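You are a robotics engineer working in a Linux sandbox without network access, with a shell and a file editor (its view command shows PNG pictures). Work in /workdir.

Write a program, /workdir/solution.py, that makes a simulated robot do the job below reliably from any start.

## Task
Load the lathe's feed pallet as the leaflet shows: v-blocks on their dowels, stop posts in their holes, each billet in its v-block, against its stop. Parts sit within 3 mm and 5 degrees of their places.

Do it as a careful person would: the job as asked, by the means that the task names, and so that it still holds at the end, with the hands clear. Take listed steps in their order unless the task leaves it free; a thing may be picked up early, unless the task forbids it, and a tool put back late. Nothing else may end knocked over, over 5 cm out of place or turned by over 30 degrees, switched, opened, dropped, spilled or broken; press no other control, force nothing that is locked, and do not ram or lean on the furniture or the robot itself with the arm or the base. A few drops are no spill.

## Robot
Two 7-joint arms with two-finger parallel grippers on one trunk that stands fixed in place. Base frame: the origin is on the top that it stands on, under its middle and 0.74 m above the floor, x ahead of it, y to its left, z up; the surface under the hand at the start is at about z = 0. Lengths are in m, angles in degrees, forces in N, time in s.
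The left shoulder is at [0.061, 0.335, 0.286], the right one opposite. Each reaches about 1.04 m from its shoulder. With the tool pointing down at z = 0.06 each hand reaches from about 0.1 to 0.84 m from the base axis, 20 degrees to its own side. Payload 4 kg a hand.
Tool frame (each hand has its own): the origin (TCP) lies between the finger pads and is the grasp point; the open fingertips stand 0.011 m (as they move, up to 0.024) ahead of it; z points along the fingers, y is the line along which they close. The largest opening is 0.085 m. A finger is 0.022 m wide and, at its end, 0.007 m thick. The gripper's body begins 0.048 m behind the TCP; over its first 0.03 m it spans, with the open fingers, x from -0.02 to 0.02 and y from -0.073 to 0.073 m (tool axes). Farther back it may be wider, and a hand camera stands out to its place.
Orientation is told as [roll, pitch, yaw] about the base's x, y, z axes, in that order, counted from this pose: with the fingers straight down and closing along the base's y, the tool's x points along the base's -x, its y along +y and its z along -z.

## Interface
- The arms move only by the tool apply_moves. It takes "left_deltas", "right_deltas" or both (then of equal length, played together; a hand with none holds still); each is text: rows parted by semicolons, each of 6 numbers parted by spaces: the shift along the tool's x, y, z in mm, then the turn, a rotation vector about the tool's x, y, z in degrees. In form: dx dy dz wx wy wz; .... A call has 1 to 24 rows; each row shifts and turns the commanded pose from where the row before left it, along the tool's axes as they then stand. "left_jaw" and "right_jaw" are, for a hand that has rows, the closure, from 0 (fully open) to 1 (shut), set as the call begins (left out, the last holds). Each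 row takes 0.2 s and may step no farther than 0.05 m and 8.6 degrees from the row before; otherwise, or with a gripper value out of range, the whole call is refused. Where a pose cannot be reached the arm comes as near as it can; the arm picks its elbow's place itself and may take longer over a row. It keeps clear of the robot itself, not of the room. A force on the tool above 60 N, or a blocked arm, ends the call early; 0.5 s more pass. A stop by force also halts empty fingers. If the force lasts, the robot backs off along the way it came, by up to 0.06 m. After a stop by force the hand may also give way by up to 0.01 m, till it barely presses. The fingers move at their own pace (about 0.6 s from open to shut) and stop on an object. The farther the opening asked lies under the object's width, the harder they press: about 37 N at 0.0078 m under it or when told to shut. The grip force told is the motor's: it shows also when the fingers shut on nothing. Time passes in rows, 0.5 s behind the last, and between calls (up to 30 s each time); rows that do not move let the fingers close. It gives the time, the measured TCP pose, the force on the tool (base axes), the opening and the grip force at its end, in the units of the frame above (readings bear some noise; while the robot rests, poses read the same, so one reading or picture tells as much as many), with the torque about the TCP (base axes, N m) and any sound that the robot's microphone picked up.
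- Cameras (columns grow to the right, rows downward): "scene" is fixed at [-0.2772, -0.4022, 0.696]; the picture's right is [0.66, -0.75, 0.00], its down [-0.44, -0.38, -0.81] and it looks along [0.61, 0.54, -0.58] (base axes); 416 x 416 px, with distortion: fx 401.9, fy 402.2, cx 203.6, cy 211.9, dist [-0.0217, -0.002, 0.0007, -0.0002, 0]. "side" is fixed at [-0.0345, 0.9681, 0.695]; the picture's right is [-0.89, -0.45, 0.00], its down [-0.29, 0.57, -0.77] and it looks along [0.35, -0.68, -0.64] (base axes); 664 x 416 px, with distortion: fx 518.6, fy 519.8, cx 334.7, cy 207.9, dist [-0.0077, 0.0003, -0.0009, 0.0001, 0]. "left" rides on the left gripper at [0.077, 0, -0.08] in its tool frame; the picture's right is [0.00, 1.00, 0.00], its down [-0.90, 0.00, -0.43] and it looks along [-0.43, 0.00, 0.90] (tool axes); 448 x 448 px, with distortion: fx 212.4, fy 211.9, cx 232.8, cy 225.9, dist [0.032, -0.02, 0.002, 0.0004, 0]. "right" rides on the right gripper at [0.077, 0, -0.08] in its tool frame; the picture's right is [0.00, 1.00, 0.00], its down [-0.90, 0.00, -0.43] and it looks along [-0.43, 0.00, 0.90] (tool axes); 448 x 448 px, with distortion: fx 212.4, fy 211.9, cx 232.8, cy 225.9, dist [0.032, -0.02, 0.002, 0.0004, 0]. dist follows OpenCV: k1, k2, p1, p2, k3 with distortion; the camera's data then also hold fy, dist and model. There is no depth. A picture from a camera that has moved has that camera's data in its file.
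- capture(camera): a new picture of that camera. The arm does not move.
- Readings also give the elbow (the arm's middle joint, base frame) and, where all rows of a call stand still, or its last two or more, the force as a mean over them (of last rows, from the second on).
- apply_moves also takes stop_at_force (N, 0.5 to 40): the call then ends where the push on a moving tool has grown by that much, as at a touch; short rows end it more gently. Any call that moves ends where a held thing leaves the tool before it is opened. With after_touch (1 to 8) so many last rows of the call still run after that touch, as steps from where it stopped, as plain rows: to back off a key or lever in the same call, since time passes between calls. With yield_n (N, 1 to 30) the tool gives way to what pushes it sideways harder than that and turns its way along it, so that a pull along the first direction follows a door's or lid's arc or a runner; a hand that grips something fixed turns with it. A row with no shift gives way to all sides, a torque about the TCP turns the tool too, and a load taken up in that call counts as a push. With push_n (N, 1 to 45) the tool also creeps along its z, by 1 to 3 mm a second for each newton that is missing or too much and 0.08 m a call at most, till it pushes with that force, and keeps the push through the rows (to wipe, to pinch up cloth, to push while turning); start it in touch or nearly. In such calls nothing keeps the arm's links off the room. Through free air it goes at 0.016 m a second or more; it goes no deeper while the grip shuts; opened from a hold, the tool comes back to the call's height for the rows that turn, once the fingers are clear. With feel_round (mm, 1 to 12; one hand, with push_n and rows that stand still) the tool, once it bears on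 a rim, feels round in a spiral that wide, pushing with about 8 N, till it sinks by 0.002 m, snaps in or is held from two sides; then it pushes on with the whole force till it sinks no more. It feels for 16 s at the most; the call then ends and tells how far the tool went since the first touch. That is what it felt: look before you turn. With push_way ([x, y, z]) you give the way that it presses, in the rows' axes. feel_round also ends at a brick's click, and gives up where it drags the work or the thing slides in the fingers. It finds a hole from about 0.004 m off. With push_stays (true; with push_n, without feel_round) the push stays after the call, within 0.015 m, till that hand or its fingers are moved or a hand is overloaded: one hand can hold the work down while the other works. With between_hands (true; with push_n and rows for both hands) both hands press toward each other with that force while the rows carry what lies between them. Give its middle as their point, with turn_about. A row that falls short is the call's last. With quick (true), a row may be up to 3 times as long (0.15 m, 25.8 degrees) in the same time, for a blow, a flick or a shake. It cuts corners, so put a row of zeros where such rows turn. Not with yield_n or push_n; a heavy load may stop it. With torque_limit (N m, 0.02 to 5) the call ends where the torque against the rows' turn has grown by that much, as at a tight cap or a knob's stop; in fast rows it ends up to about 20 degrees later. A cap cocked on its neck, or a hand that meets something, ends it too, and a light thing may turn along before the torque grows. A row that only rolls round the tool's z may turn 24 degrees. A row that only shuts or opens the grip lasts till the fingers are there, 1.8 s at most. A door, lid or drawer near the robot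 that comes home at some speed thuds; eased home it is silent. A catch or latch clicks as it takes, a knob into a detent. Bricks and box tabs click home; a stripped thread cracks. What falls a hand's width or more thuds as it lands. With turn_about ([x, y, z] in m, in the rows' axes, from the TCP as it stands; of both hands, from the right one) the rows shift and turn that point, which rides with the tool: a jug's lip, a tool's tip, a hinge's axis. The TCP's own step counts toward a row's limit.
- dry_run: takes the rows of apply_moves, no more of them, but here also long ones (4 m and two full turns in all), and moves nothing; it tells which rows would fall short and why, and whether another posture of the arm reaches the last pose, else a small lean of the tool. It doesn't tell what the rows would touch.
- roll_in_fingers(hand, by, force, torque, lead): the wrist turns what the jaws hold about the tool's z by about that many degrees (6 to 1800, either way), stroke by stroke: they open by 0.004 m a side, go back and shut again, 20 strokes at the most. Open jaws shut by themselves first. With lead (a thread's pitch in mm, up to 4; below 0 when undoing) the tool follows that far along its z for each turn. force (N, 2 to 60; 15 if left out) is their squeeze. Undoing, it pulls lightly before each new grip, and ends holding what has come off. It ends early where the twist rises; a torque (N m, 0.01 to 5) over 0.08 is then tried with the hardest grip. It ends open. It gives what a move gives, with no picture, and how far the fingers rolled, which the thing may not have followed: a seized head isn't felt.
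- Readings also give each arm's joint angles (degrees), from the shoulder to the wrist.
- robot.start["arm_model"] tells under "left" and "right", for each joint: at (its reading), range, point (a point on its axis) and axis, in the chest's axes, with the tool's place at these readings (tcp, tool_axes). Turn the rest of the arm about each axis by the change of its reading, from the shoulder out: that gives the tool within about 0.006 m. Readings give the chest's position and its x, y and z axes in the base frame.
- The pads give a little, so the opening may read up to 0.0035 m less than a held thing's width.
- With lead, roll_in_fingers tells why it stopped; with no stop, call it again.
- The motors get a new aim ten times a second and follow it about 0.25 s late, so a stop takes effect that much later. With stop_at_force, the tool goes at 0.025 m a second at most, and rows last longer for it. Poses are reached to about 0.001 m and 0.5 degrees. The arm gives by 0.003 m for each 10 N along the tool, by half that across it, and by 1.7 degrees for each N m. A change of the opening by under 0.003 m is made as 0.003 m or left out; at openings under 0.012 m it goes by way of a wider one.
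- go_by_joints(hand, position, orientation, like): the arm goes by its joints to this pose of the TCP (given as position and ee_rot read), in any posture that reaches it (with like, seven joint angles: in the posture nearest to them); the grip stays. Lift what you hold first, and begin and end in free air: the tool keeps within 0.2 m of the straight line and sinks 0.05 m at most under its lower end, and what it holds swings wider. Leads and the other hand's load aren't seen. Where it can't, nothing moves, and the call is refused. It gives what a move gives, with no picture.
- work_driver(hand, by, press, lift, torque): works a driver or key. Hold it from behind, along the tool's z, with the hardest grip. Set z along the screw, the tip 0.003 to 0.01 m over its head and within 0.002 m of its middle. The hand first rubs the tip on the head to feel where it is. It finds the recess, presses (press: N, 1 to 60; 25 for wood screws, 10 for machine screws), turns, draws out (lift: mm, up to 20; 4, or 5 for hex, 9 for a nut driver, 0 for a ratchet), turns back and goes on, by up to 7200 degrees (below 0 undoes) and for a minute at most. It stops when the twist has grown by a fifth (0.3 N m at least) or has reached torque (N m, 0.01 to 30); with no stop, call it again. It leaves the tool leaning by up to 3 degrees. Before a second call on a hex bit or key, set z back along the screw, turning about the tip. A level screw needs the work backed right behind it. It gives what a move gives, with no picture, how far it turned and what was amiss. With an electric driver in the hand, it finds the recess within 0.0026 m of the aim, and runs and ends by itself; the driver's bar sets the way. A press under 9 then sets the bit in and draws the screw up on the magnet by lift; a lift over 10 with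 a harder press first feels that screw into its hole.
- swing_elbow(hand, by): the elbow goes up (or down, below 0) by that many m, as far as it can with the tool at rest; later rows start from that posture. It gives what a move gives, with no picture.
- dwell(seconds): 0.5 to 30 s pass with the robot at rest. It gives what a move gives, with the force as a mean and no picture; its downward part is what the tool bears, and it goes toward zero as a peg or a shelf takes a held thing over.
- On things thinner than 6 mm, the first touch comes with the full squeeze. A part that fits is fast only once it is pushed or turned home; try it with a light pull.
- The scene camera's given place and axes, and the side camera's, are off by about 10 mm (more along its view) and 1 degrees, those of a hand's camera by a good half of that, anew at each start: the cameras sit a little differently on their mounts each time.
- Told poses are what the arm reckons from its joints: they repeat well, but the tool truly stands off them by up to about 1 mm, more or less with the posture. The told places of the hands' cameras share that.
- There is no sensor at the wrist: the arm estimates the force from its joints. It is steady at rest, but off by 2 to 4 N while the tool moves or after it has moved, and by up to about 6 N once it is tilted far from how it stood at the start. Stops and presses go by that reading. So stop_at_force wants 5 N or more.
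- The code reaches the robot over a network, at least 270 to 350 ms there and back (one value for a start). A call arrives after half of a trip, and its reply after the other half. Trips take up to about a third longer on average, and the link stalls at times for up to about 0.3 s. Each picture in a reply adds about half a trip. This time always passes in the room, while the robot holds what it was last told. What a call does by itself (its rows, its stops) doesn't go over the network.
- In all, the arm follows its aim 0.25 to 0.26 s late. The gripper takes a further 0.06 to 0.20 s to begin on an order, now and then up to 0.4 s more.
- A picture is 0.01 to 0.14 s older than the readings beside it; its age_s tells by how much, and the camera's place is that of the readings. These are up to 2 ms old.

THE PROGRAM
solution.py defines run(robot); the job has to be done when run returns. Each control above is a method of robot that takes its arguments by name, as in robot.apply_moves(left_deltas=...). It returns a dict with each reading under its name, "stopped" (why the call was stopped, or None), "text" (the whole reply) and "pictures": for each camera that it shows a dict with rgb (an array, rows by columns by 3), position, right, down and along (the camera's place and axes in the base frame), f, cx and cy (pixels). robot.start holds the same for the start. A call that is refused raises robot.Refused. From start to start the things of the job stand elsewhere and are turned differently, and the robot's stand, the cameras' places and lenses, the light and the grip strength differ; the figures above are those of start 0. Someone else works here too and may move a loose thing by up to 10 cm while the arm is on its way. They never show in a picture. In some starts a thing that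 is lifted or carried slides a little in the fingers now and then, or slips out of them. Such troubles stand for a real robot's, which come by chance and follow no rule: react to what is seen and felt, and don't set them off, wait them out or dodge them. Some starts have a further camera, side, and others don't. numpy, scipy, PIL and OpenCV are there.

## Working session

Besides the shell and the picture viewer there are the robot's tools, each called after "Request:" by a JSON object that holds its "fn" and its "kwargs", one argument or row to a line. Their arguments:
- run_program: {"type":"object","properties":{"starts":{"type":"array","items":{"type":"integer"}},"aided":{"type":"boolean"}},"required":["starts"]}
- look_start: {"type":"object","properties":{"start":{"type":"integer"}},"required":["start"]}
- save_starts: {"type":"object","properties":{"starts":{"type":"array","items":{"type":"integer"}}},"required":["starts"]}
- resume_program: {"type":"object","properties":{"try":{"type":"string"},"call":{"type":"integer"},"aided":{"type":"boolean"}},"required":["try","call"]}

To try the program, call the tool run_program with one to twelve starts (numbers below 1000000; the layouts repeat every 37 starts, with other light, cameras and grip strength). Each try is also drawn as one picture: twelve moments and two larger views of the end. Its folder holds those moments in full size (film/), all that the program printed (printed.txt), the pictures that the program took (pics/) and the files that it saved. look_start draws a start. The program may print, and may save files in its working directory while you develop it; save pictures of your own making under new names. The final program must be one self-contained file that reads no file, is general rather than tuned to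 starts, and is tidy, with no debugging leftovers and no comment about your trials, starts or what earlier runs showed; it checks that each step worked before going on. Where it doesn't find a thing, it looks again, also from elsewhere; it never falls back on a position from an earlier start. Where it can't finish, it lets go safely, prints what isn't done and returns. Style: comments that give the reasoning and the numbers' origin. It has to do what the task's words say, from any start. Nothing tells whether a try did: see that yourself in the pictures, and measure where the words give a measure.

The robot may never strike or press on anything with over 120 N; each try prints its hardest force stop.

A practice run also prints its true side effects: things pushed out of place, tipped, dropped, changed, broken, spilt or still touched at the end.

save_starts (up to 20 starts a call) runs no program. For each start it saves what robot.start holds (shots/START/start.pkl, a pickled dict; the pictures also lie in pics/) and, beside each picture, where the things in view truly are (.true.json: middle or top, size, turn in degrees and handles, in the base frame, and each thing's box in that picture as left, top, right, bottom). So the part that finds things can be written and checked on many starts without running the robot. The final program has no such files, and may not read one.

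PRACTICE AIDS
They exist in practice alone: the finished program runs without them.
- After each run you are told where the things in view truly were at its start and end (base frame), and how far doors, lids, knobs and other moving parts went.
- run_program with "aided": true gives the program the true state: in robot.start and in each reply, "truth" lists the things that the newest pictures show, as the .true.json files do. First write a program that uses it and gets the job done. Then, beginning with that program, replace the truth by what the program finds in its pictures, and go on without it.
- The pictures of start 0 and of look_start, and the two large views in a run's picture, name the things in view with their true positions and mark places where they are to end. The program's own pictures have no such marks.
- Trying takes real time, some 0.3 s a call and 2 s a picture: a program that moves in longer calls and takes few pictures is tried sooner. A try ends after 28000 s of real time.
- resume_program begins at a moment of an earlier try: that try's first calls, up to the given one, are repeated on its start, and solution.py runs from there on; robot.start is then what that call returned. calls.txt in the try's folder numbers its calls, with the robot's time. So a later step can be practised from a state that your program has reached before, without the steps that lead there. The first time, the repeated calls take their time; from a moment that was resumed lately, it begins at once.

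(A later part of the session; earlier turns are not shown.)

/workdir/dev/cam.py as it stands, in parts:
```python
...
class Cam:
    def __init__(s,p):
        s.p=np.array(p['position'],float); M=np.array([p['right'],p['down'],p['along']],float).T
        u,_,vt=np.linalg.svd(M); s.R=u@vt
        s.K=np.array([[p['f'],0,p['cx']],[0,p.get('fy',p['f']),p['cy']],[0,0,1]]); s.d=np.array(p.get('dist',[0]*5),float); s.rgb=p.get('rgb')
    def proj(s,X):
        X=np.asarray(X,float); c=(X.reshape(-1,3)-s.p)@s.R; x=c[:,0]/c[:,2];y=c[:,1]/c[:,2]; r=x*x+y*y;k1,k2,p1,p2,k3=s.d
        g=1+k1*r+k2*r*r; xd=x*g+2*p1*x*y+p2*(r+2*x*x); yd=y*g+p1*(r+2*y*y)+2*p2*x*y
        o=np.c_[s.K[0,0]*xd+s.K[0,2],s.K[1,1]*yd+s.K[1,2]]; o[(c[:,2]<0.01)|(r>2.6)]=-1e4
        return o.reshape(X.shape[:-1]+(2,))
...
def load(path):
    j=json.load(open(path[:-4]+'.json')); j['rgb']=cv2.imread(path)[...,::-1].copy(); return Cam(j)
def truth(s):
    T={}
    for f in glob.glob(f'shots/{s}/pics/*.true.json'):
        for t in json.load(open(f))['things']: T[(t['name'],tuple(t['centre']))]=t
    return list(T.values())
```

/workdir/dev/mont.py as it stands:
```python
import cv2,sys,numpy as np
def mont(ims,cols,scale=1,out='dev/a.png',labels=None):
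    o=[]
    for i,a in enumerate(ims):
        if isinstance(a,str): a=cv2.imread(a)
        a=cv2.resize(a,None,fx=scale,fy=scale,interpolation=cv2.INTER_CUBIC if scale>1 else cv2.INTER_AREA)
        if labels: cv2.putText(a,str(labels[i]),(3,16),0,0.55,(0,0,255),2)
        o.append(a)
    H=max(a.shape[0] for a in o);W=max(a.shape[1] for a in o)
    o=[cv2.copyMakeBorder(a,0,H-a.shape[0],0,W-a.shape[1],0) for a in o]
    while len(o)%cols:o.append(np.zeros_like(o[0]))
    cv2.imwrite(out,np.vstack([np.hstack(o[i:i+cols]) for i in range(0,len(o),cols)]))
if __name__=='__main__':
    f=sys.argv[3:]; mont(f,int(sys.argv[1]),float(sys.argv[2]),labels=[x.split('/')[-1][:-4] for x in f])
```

View /workdir/dev/a.png

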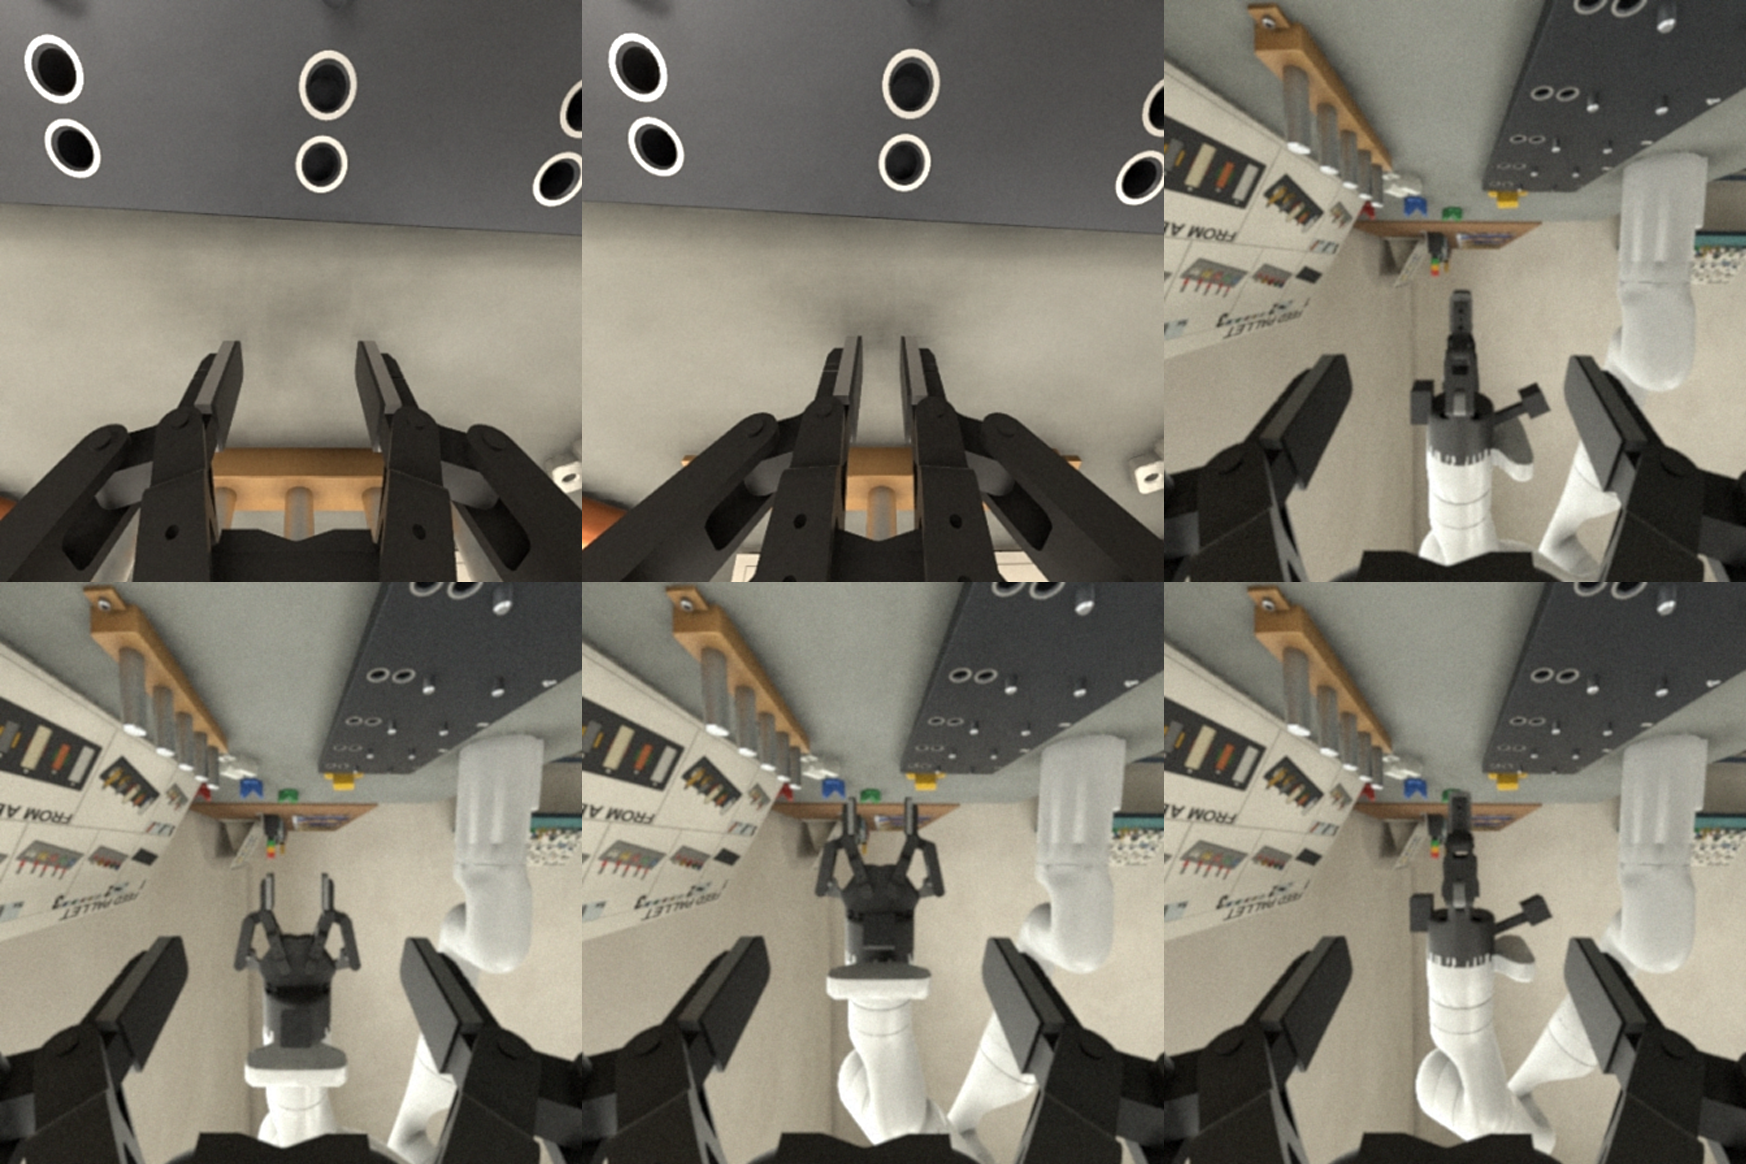

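```bash
cd /workdir
python3 - <<'E'
import sys; sys.path.insert(0,'dev')
from cam import *
from mont import mont
def grid(s,n,sc):
    C=load(f'shots/{s}/pics/000_{n}.png'); im=cv2.resize(C.rgb[...,::-1],None,fx=sc,fy=sc,interpolation=cv2.INTER_CUBIC)
    for x in np.arange(-0.2,1.21,0.1):
        for y in np.arange(-0.6,0.91,0.1):
            u,v=(C.proj([x,y,0])+.5)*sc
            if 0<u<im.shape[1] and 0<v<im.shape[0]:
                cv2.circle(im,(int(u),int(v)),2,(0,0,255),-1)
                if round(x*10)%2==0 and round(y*10)%2==0: cv2.putText(im,f'{x*10:.0f},{y*10:.0f}',(int(u),int(v)),0,0.4,(255,0,0),1)
    return im
mont([grid(5,'side',1.5),grid(5,'scene',1.5),grid(10,'side',1.5),grid(6,'side',1.5)],2,1)
d=pickle.load(open('shots/5/start.pkl','rb')); print(d['text'])
for s in (0,1,2,3,4,5,6): print(s,json.load(open(f'shots/{s}/pics/000_scene.json'))['position'])
for s in range(37):
    print([(s,t['name'][:5],t['tilt'],t['foot_top_z']) for t in truth(s) if t['tilt']>0 or ('billet' in t['name'] and 0.001<t['foot_top_z'][0]<0.009)],end='')
E
```

```text
time: 0.0
left_position: [0.4643, 0.2825, 0.2532]
left_ee_rot: [0.0, 0.0, 0.0]
left_ft_force: [0.0, 0.0, 0.0]
left_torque: [0.0, 0.0, 0.0]
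left_finger_gap: 0.0851
left_grasp_force: 0.0
left_joint angles: [135.6, -51.8, 81.4, 98.9, 50.9, 91.2, 122.1]
left_elbow: [0.3013, 0.5509, 0.5509]
right_position: [0.4441, -0.1194, 0.3239]
right_ee_rot: [0.0, 0.0, -0.1]
right_ft_force: [0.0, 0.0, 0.0]
right_torque: [0.0, 0.0, 0.0]
right_finger_gap: 0.0851
right_grasp_force: 0.1
right_joint angles: [3.3, 21.8, -37.5, 81.1, 13.2, 81.5, 139.2]
right_elbow: [0.213, -0.328, 0.6779]
chest position: [0.0, -0.0002, 0.2859]
chest axes: [[1.0, 0.0, 0.0], [0.0, 1.0, 0.0], [0.0, 0.0, 1.0]]
0 [-0.2772, -0.4022, 0.696]
1 [0.5639, 0.6252, 0.9044]
2 [0.0335, -0.392, 0.9322]
3 [0.1455, 0.8841, 0.7874]
4 [-0.0928, -0.4228, 0.8411]
5 [-0.1021, 0.2631, 0.8741]
6 [-0.0753, -0.3403, 0.8695]
[][][][(3, 'steel', 88, [0.0, 0.032])][][(5, 'brass', 19, [-0.003, 0.041])][][][][][(10, 'nylon', 99, [-0.003, 0.043]), (10, 'steel', 7, [0.0, 0.042])][][(12, 'nylon', 91, [0.0, 0.04])][(13, 'alumi', 18, [0.0, 0.064]), (13, 'nylon', 165, [-0.004, 0.045]), (13, 'brass', 61, [-0.004, 0.03])][(14, 'coppe', 146, [-0.005, 0.034]), (14, 'steel', 76, [-0.003, 0.035])][][][(17, 'nylon', 10, [-0.003, 0.052])][(18, 'nylon', 51, [-0.008, 0.048]), (18, 'steel', 7, [-0.002, 0.034])][][][(21, 'nylon', 75, [-0.004, 0.045])][(22, 'nylon', 137, [-0.008, 0.048]), (22, 'steel', 6, [0.0, 0.04])][(23, 'coppe', 82, [0.006, 0.038]), (23, 'nylon', 25, [-0.006, 0.047])][(24, 'steel', 14, [-0.002, 0.049]), (24, 'brass', 4, [0.007, 0.034])][(25, 'coppe', 64, [-0.005, 0.041]), (25, 'nylon', 4, [-0.001, 0.042]), (25, 'steel', 28, [-0.006, 0.038])][][(27, 'alumi', 15, [-0.004, 0.068])][(28, 'steel', 7, [0.005, 0.046])][(29, 'steel', 16, [-0.004, 0.045])][(30, 'nylon', 15, [0.006, 0.056])][(31, 'nylon', 142, [-0.008, 0.048])][(32, 'brass', 18, [0.006, 0.038])][(33, 'nylon', 59, [-0.007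, 0.048])][][(35, 'coppe', 14, [-0.001, 0.046]), (35, 'brass', 7, [-0.001, 0.035])][]
```

View /workdir/dev/a.png

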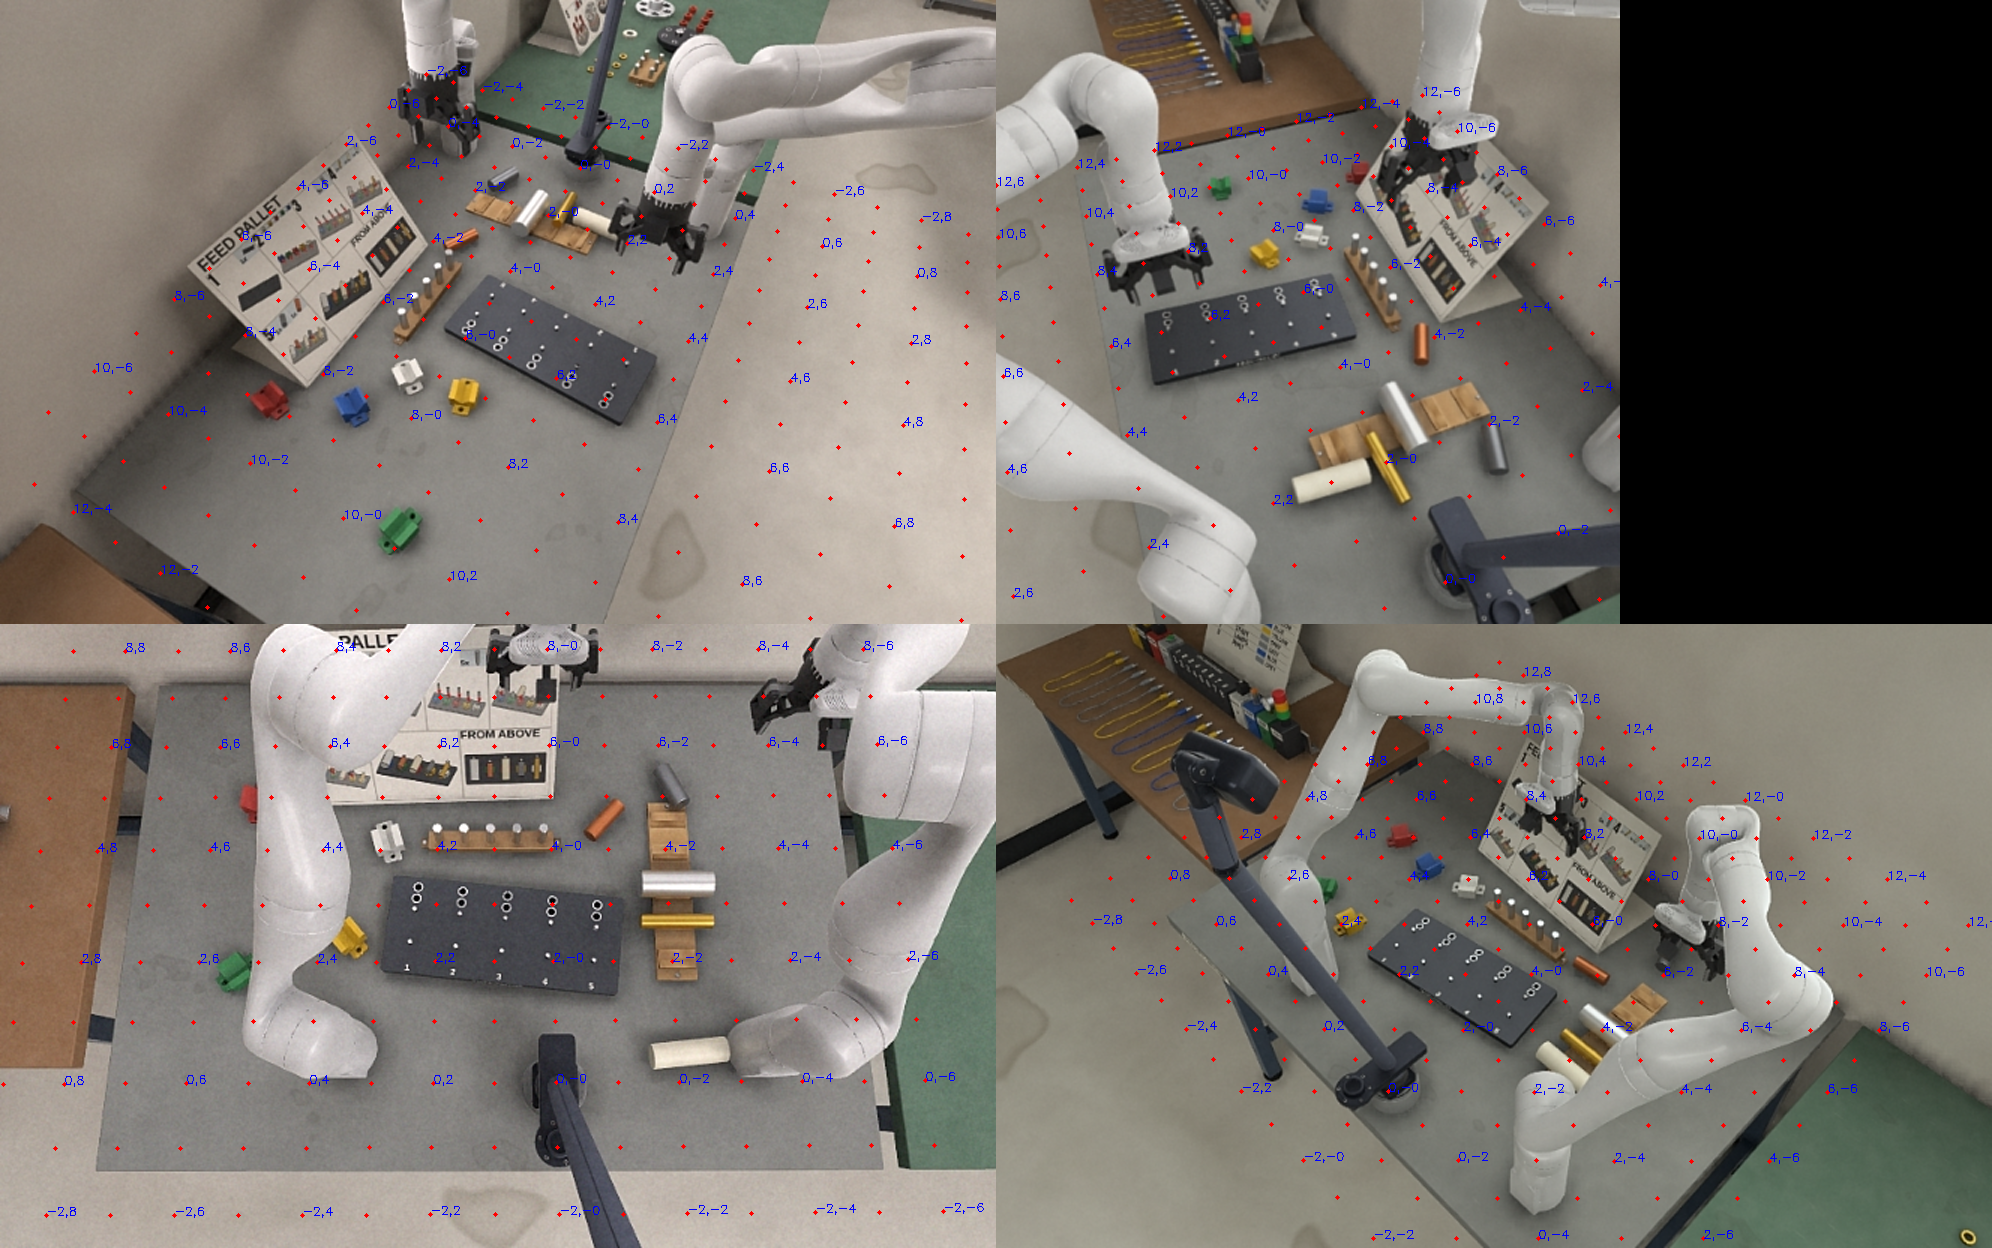

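```bash
cd /workdir
mkdir -p dev/parts; cat > dev/kin0.py <<'E'
import numpy as np, pickle, cv2
from scipy.spatial.transform import Rotation
UP=np.array([0,0,1.]); DOWN_AXES=np.diag([-1.,1,-1])
def turn(v): return Rotation.from_rotvec(v).as_matrix()
def rz(a): return turn([0,0,np.radians(a)])
def ry(a): return turn([0,np.radians(a),0])
def pose(R=np.eye(3),p=(0,0,0)):
    T=np.eye(4); T[:3,:3]=R; T[:3,3]=p; return T
def unit(v): return np.asarray(v)/max(np.linalg.norm(v),1e-12)
def wrap(a): return (a+180)%360-180
def ang(a,b,ax): return np.degrees(np.arctan2(np.cross(a,b)@ax,a@b))
SH={'left':np.array([.06,.33,.2857]),'right':np.array([.06,-.33,.2857])}; SG={'left':1,'right':-1}
def posture(side,T):
    S=SH[side]; W=T[:3,3]-.3095*T[:3,2]; v=W-S; d=np.linalg.norm(v); L1,L2=.4208,.3143
    a=np.arccos(np.clip((L1*L1+d*d-L2*L2)/(2*L1*d),-1,1)); n=unit(np.cross(UP,v)); E=S+L1*(np.cos(a)*v/d+np.sin(a)*np.cross(v/d,n))
    u=unit(E-S); f=unit(W-E); a6=unit(np.cross(f,T[:3,2])); s=SG[side]
    return np.array([-s*np.degrees(np.arctan2(v[1],v[0])),ang(UP,u,n),0,ang(u,f,n),s*ang(n,a6,f),ang(f,T[:3,2],a6),s*ang(-a6,T[:3,1],T[:3,2])])
def split(R):
    ax=np.cross(-UP,R[:,2]); t=unit(ax)*np.arccos(np.clip(-R[2,2],-1,1)); M=turn(-t)@R@DOWN_AXES
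    return np.degrees(np.arctan2(M[1,0],M[0,0])),t
def tool(p,yaw,tilt=0): return pose(rz(yaw)@ry(-tilt)@DOWN_AXES,p)
def read(r,h): return pose(Rotation.from_euler('xyz',r[h+'_ee_rot'],degrees=True).as_matrix()@DOWN_AXES,r[h+'_position'])
class Arm:
    def __init__(s,robot,h): s.r=robot; s.h=h; s.last=robot.start; s.aim=read(s.last,h); s.shots=[]
    def joints(s,T):
        s.last=s.r.go_by_joints(hand=s.h,position=T[:3,3].tolist(),orientation=Rotation.from_matrix(T[:3,:3]@DOWN_AXES).as_euler('xyz',degrees=True).tolist(),like=posture(s.h,T).tolist()); s.aim=T.copy(); s.chk()
    def chk(s):
        m=read(s.last,s.h); e=np.linalg.norm(m[:3,3]-s.aim[:3,3]); ea=np.degrees(Rotation.from_matrix(m[:3,:3].T@s.aim[:3,:3]).magnitude())
        print(s.h,s.last['time'],np.round(s.aim[:3,3],3),'err %.1f %.1f'%(e*1e3,ea),np.round(s.last[s.h+'_joint angles']).astype(int),np.round(posture(s.h,m)).astype(int),s.last['stopped'] or '',[k for k in s.last if 'short' in k])
        if e>0.003 or ea>1.5: s.aim=m
    def go(s,T,jaw=None,**kw):
        A=s.aim; y0,t0=split(A[:3,:3]); y1,t1=split(T[:3,:3]); S=SH[s.h]
        pol=lambda X:(np.hypot(*(X[:2,3]-S[:2])),np.degrees(np.arctan2(*(X[:2,3]-S[:2])[::-1])))
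        (r0,a0),(r1,a1)=pol(A),pol(T)
        q=SG[s.h]*s.last[s.h+'_joint angles'][6]; rel0=180-q+wrap(y0-a0-(180-q)); rel1=(y1-a1)%360
        dy=rel1-rel0+a1-a0
        n=int(max(1,np.ceil((np.linalg.norm(T[:3,3]-A[:3,3])*1.2)/0.04),np.ceil((abs(dy)+np.degrees(np.linalg.norm(t1-t0)))/8)))
        P=[A]
        for k in np.arange(1,n+1)/n:
            r=r0+(r1-r0)*k; a=a0+(a1-a0)*k
            P.append(pose(turn(t0+(t1-t0)*k)@rz(y0+dy*k)@DOWN_AXES,[S[0]+r*np.cos(np.radians(a)),S[1]+r*np.sin(np.radians(a)),A[2,3]+(T[2,3]-A[2,3])*k]))
        rows=[]
        for a,b in zip(P,P[1:]):
            D=np.linalg.inv(a)@b; rows.append(' '.join('%.3f'%v for v in np.r_[D[:3,3]*1e3,Rotation.from_matrix(D[:3,:3]).as_rotvec(degrees=True)]))
        for i in range(0,n,24):
            a={s.h+'_deltas':';'.join(rows[i:i+24])}
            if jaw is not None: a[s.h+'_jaw']=jaw
            s.last=s.r.apply_moves(**a,**kw)
        s.aim=T.copy(); s.chk()
    def snap(s,tag):
        r=s.r.capture(camera=s.h); p=r['pictures'][s.h]; s.shots.append((tag,s.h,p,s.last[s.h+'_finger_gap'],r.get('truth')))
E
cat dev/kin0.py > solution.py; cat >> solution.py <<'E'
def run(robot):
    A={h:Arm(robot,h) for h in('left','right')}
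    P=[t for t in robot.start['truth'] if t['name']=='pallet plate'][0]['centre']
    for h,a in A.items():
        s=SG[h]; T=a.aim.copy(); T[:3,3]=[0.40,s*0.27,0.40]
        D=a.aim[:3,:3].T@(T[:3,3]-a.aim[:3,3])*1e3/8
        a.last=robot.apply_moves(**{h+'_deltas':';'.join(['%.2f %.2f %.2f 0 0 0'%tuple(D)]*8)}); a.aim=T
        a.joints(tool([0.40,s*0.29,0.40],s*20))
    for h,a in A.items():
        s=SG[h]
        for p,yaw,tilt in(([0.40,s*0.29,0.40],s*20,0),([0.40,s*0.29,0.40],s*100,-10),([0.32,s*0.22,0.38],s*180,-10),([0.42,s*0.12,0.36],s*250,-15)):
            a.go(tool(p,yaw,tilt)); a.snap('survey')
        a.go(tool([0.36,s*0.30,0.42],s*180))
    for h,a in A.items():
        s=SG[h]; c=np.array([max(P[0],0.3),P[1]-(0.05 if h=='right' or P[0]<0.35 else 0),0.018]); az=np.degrees(np.arctan2(*(c-SH[h])[1::-1]))
        a.go(tool([c[0]+0.03,c[1]-0.03,0.3],az+180))
        for rel,z in((180,0.2),(290,0.13),(180,0.10),(70,0.13)):
            a.go(tool([c[0],c[1],z],az+rel)); a.snap('calib')
        a.go(tool([c[0]+0.03,c[1]-0.03,0.3],az+180))
        a.go(tool([0.36,s*0.30,0.42],s*180))
    pickle.dump(A['left'].shots+A['right'].shots,open('shots.pkl','wb'))
    print('\n'*3+' '*3000)
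E
```

```text
(no output)
```

Request:
{"fn": "run_program", "kwargs": {
  "starts": [5,10],
  "aided": true
}}

```text
start 5: the program ran to its end; ended at 97 s after 44 calls; force stops 0; side effects: none; picture: runs/007_start5/film.png
truly, at the start (base frame, m): pallet plate middle [0.537, 0.153, 0.015], turned -95.0 degrees; blue v-block middle [0.827, -0.104, 0.017], turned 150.0 degrees; stop post middle [0.638, -0.115, 0.038], turned 180.0 degrees; aluminium billet middle [0.24, -0.03, 0.034], turned -180.0 degrees; green v-block middle [0.968, 0.094, 0.013], turned -102.0 degrees; stop post middle [0.594, -0.115, 0.038], turned 180.0 degrees; copper billet middle [0.376, -0.14, 0.014], turned 152.0 degrees; red v-block middle [0.889, -0.245, 0.016], turned -14.0 degrees; stop post middle [0.55, -0.115, 0.038], turned 180.0 degrees; nylon billet middle [0.187, 0.122, 0.02], turned 86.0 degrees; yellow v-block middle [0.713, 0.064, 0.014], turned 107.0 degrees; stop post middle [0.506, -0.115, 0.038], turned 180.0 degrees; steel billet middle [0.143, -0.153, 0.016], turned 159.0 degrees; white v-block middle [0.726, -0.05, 0.012], turned -34.0 degrees; stop post middle [0.462, -0.115, 0.038], turned -180.0 degrees; brass billet middle [0.176, 0.029, 0.019], turned -175.0 degrees
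truly, at the end (base frame, m): pallet plate middle [0.537, 0.153, 0.015], turned -95.0 degrees; blue v-block middle [0.827, -0.104, 0.017], turned 150.0 degrees; stop post middle [0.638, -0.115, 0.038], turned 180.0 degrees; aluminium billet middle [0.24, -0.03, 0.034], turned -180.0 degrees; green v-block middle [0.968, 0.094, 0.013], turned -102.0 degrees; stop post middle [0.594, -0.115, 0.038], turned 180.0 degrees; copper billet middle [0.376, -0.14, 0.014], turned 152.0 degrees; red v-block middle [0.889, -0.245, 0.016], turned -14.0 degrees; stop post middle [0.55, -0.115, 0.038], turned 180.0 degrees; nylon billet middle [0.187, 0.122, 0.02], turned 86.0 degrees; yellow v-block middle [0.713, 0.064, 0.014], turned 107.0 degrees; stop post middle [0.506, -0.115, 0.038], turned 180.0 degrees; steel billet middle [0.143, -0.153, 0.016], turned 159.0 degrees; white v-block middle [0.726, -0.05, 0.012], turned -34.0 degrees; stop post middle [0.462, -0.115, 0.038], turned -180.0 degrees; brass billet middle [0.176, 0.029, 0.019], turned -175.0 degrees

start 10: the program ran to its end; ended at 107 s after 44 calls; force stops 0; side effects: none; picture: runs/007_start10/film.png
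truly, at the start (base frame, m): pallet plate middle [0.248, 0.078, 0.015], turned -96.0 degrees; blue v-block middle [0.399, 0.413, 0.017], turned -95.0 degrees; stop post middle [0.415, 0.188, 0.038], turned -90.0 degrees; aluminium billet middle [0.33, -0.21, 0.034], turned -90.0 degrees; green v-block middle [0.185, 0.519, 0.013], turned -142.0 degrees; stop post middle [0.415, 0.144, 0.038], turned -90.0 degrees; copper billet middle [0.453, -0.098, 0.014], turned -42.0 degrees; red v-block middle [0.489, 0.509, 0.016], turned -96.0 degrees; stop post middle [0.415, 0.1, 0.038], turned -90.0 degrees; nylon billet middle [0.052, -0.217, 0.02], turned -84.0 degrees; yellow v-block middle [0.245, 0.34, 0.014], turned -49.0 degrees; stop post middle [0.415, 0.056, 0.038], turned -90.0 degrees; steel billet middle [0.513, -0.217, 0.021], turned 22.0 degrees; white v-block middle [0.416, 0.278, 0.012], turned -74.0 degrees; stop post middle [0.415, 0.012, 0.038], turned -90.0 degrees; brass billet middle [0.268, -0.21, 0.022], turned -90.0 degrees
truly, at the end (base frame, m): pallet plate middle [0.248, 0.078, 0.015], turned -96.0 degrees; blue v-block middle [0.399, 0.413, 0.017], turned -95.0 degrees; stop post middle [0.415, 0.188, 0.038], turned -90.0 degrees; aluminium billet middle [0.33, -0.21, 0.034], turned -90.0 degrees; green v-block middle [0.185, 0.519, 0.013], turned -142.0 degrees; stop post middle [0.415, 0.144, 0.038], turned -90.0 degrees; copper billet middle [0.453, -0.098, 0.014], turned -42.0 degrees; red v-block middle [0.489, 0.509, 0.016], turned -96.0 degrees; stop post middle [0.415, 0.1, 0.038], turned -90.0 degrees; nylon billet middle [0.052, -0.217, 0.02], turned -84.0 degrees; yellow v-block middle [0.245, 0.34, 0.014], turned -49.0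 degrees; stop post middle [0.415, 0.056, 0.038], turned -90.0 degrees; steel billet middle [0.513, -0.217, 0.021], turned 22.0 degrees; white v-block middle [0.416, 0.278, 0.012], turned -74.0 degrees; stop post middle [0.415, 0.012, 0.038], turned -90.0 degrees; brass billet middle [0.268, -0.21, 0.022], turned -90.0 degrees
```

```bash
cd /workdir; ls runs; for d in runs/00[78]*; do cut -c1-200 $d/printed.txt | head -30; done
```

```text
002_start1
004_start0
005_start0
006_start0
007_start10
007_start5
left 4.3 [0.4  0.29 0.4 ] err 0.1 0.1 [  4   4  -3  85   0  91 153] [  7   4   0  85   0  91 153]  []
right 24.3 [ 0.4  -0.29  0.4 ] err 0.3 0.1 [  9   4   2  86   0  91 154] [  7   4   0  86   0  91 154]  []
left 25.3 [0.4  0.29 0.4 ] err 0.4 0.1 [  3   4  -3  85   0  91 153] [  7   4   0  85   0  91 153]  []
left 29.1 [0.4  0.29 0.4 ] err 0.2 0.1 [  0   2   3  88 -10  88  83] [ -2   2   0  88 -10  88  82]  []
left 33.0 [0.32 0.22 0.38] err 0.4 0.4 [  8 -11 -15 103   1  78 -23] [ 28 -11   0 104   5  78 -29]  []
left 36.6 [0.42 0.12 0.36] err 0.4 0.1 [  25   19  -22   77   20   92 -117] [  41   17    0   78   14   90 -111]  []
left 40.2 [0.36 0.3  0.42] err 0.6 0.3 [-10  -1 -15  87   0  94  -5] [ 6 -2  0 88  0 94 -6]  []
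right 41.2 [ 0.4  -0.29  0.4 ] err 0.2 0.1 [  9   4   2  86   0  91 154] [  7   4   0  86   0  91 153]  []
right 45.2 [ 0.4  -0.29  0.4 ] err 0.5 0.4 [  5   2   8  88 -10  88  83] [ -2   2   0  88 -10  88  82]  []
right 49.1 [ 0.32 -0.22  0.38] err 0.5 0.3 [ 10 -11 -13 103   1  78 -24] [ 28 -11   0 104   5  78 -28]  []
right 52.7 [ 0.42 -0.12  0.36] err 0.4 0.2 [  25   19  -23   77   20   92 -118] [  41   17    0   78   14   90 -111]  []
right 56.3 [ 0.36 -0.3   0.42] err 0.5 0.3 [-10  -2 -15  87   0  94  -5] [ 6 -2  0 88  0 94 -6]  []
left 59.3 [ 0.33  -0.002  0.3  ] err 0.7 0.4 [ 25  21 -38  86  13  77 -12] [51 17  0 87  0 76  1]  []
left 61.0 [0.3   0.028 0.2  ] err 0.9 0.3 [ 24  22 -36 106  15  57 -15] [ 52  17   0 107   0  56   0]  []
left 65.2 [0.3   0.028 0.13 ] err 0.9 0.3 [  46   24   -7  113    4   43 -114] [  51   24    0  113    0   43 -110]  []
left 69.3 [0.3   0.028 0.1  ] err 1.0 0.4 [ 26  33 -35 114  28  42 -27] [ 52  28   0 115   0  38   0]  []
left 73.5 [0.3   0.028 0.13 ] err 0.3 0.4 [  8  44 -68 112  48  59  64] [ 51  24   0 113   0  43 111]  []
left 77.8 [ 0.33  -0.002  0.3  ] err 0.5 0.1 [ 20  23 -46  86  17  78 -15] [51 17  0 87  0 76  1]  []
left 80.9 [0.36 0.3  0.42] err 1.3 0.1 [-19  -1 -24  87  -1  94  -5] [ 6 -2  0 88  0 94 -6]  []
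right 84.6 [ 0.33  -0.002  0.3  ] err 0.8 0.3 [ 24  21 -38  87  13  77  -7] [51 17  0 88  0 76  5]  []
right 86.2 [0.3   0.028 0.2  ] err 1.2 0.3 [ 31  27 -36  98  18  61 -17] [56 23  0 99  0 59  0]  []
right 91.2 [0.3   0.028 0.13 ] err 0.6 0.1 [ 19  44 -60 103  44  60  70] [ 56  29   0 105   0  47 110]  []
right 95.4 [0.3   0.028 0.1  ] err 0.6 0.3 [ 36  36 -30 106  24  45 -22] [ 56  32   0 106   0  42   0]  []
right 99.6 [0.3   0.028 0.13 ] err 0.5 0.2 [  57   29    1  105    0   47 -109] [  56   29    0  105    0   47 -110]  []
right 103.8 [ 0.33  -0.002  0.3  ] err 0.6 0.3 [ 32  19 -26  87   9  76  -3] [51 17  0 88  0 76  5]  []
right 106.8 [ 0.36 -0.3   0.42] err 0.3 0.2 [ 1 -2 -4 88  0 94 -5] [ 6 -2  0 88  0 94 -6]  []



                                                                                                                                                                                                        
left 8.9 [0.4  0.29 0.4 ] err 0.5 0.2 [  7   4   0  86   0  91 153] [  7   4   0  86   0  91 153]  []
right 14.0 [ 0.4  -0.29  0.4 ] err 0.6 0.2 [  2   4  -4  85   0  91 154] [  6   4   0  85   0  91 154]  []
left 15.1 [0.4  0.29 0.4 ] err 0.6 0.2 [  7   4   0  86   0  91 153] [  7   4   0  86   0  91 153]  []
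left 19.1 [0.4  0.29 0.4 ] err 0.5 0.2 [  4   2   6  88 -10  89  83] [ -2   2   0  88 -10  89  82]  []
left 22.8 [0.32 0.22 0.38] err 0.2 0.2 [  8 -11 -15 103   1  78 -23] [ 28 -11   0 104   5  79 -29]  []
left 26.5 [0.42 0.12 0.36] err 0.4 0.3 [  25   19  -22   77   20   92 -117] [  41   17    0   78   14   90 -111]  []
left 30.1 [0.36 0.3  0.42] err 1.1 0.2 [ -9  -2 -14  87   0  94  -5] [ 6 -2  0 87  0 94 -5]  []
right 31.1 [ 0.4  -0.29  0.4 ] err 0.7 0.3 [  2   4  -4  85   0  91 154] [  6   4   0  85   0  91 154]  []
right 34.9 [ 0.4  -0.29  0.4 ] err 0.8 0.3 [ -1   2   2  88 -10  88  82] [ -2   2   0  88 -10  88  82]  []
right 38.7 [ 0.32 -0.22  0.38] err 0.4 0.2 [  8 -11 -15 103   1  78 -23] [ 28 -11   0 104   5  78 -29]  []
right 42.2 [ 0.42 -0.12  0.36] err 0.5 0.4 [  25   19  -23   78   21   92 -118] [  41   17    0   78   14   90 -112]  []
right 45.9 [ 0.36 -0.3   0.42] err 0.5 0.2 [-10  -2 -15  87   0  94  -5] [ 6 -2  0 88  0 94 -6]  []
left 48.6 [0.567 0.123 0.3  ] err 0.6 0.1 [ 11  36 -22  60  13  86 -10] [22 34  0 61  0 85 -2]  []
left 50.3 [0.537 0.153 0.2  ] err 0.9 0.2 [  7  34 -22  82  13  66 -10] [20 32  0 83  0 65  0]  []
left 54.6 [0.537 0.153 0.13 ] err 0.5 0.2 [  24   37    7   89   -5   55 -106] [  20   37    0   88    0   55 -110]  []
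left 58.8 [0.537 0.153 0.1  ] err 0.8 0.3 [  7  42 -22  90  18  52 -15] [20 39  0 90  0 50  0]  []
left 63.1 [0.537 0.153 0.13 ] err 0.6 0.1 [ -8  48 -52  87  40  65  78] [ 20  37   0  88   0  55 110]  []
left 67.3 [0.567 0.123 0.3  ] err 0.5 0.3 [  9  36 -28  60  16  86 -13] [22 34  0 61  0 85 -2]  []
left 69.9 [0.36 0.3  0.42] err 1.1 0.5 [-17  -2 -21  87   0  94  -5] [ 6 -2  0 88  0 94 -6]  []
right 73.9 [0.567 0.073 0.3  ] err 0.8 0.1 [ 35  56 -23  19  20 106   0] [ 38  55   0  20   0 105   4]  []
right 75.5 [0.537 0.103 0.2  ] err 0.5 0.0 [ 35  54 -23  43  19  85  -8] [42 52  0 44  0 84  0]  []
right 79.9 [0.537 0.103 0.13 ] err 0.2 0.3 [ 27  61 -44  51  38  79  92] [ 42  55   0  52   0  73 110]  []
right 84.1 [0.537 0.103 0.1  ] err 0.5 0.2 [ 34  59 -23  53  20  72 -10] [42 56  0 54  0 70  0]  []
right 88.3 [0.537 0.103 0.13 ] err 0.6 0.2 [  42   54    0   52    0   73 -110] [  42   54    0   52    0   73 -110]  []
right 92.6 [0.567 0.073 0.3  ] err 1.3 0.2 [ 36  55 -17  21  15 104   0] [ 39  54   0  21   0 104   4]  []
right 96.5 [ 0.36 -0.3   0.42] err 0.9 0.3 [ -5  -2 -10  87   0  94  -5] [ 6 -2  0 88  0 94 -6]  []



                                                                                                                                                                                                        
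```

```bash
cd /workdir
python3 - <<'E'
import sys; sys.path.insert(0,'dev')
from cam import *
from mont import mont
S=pickle.load(open('runs/007_start10/shots.pkl','rb'))
mont([s[2]['rgb'][...,::-1] for s in S if s[0]=='survey'],4,1.1)
E
```

```text
(no output)
```

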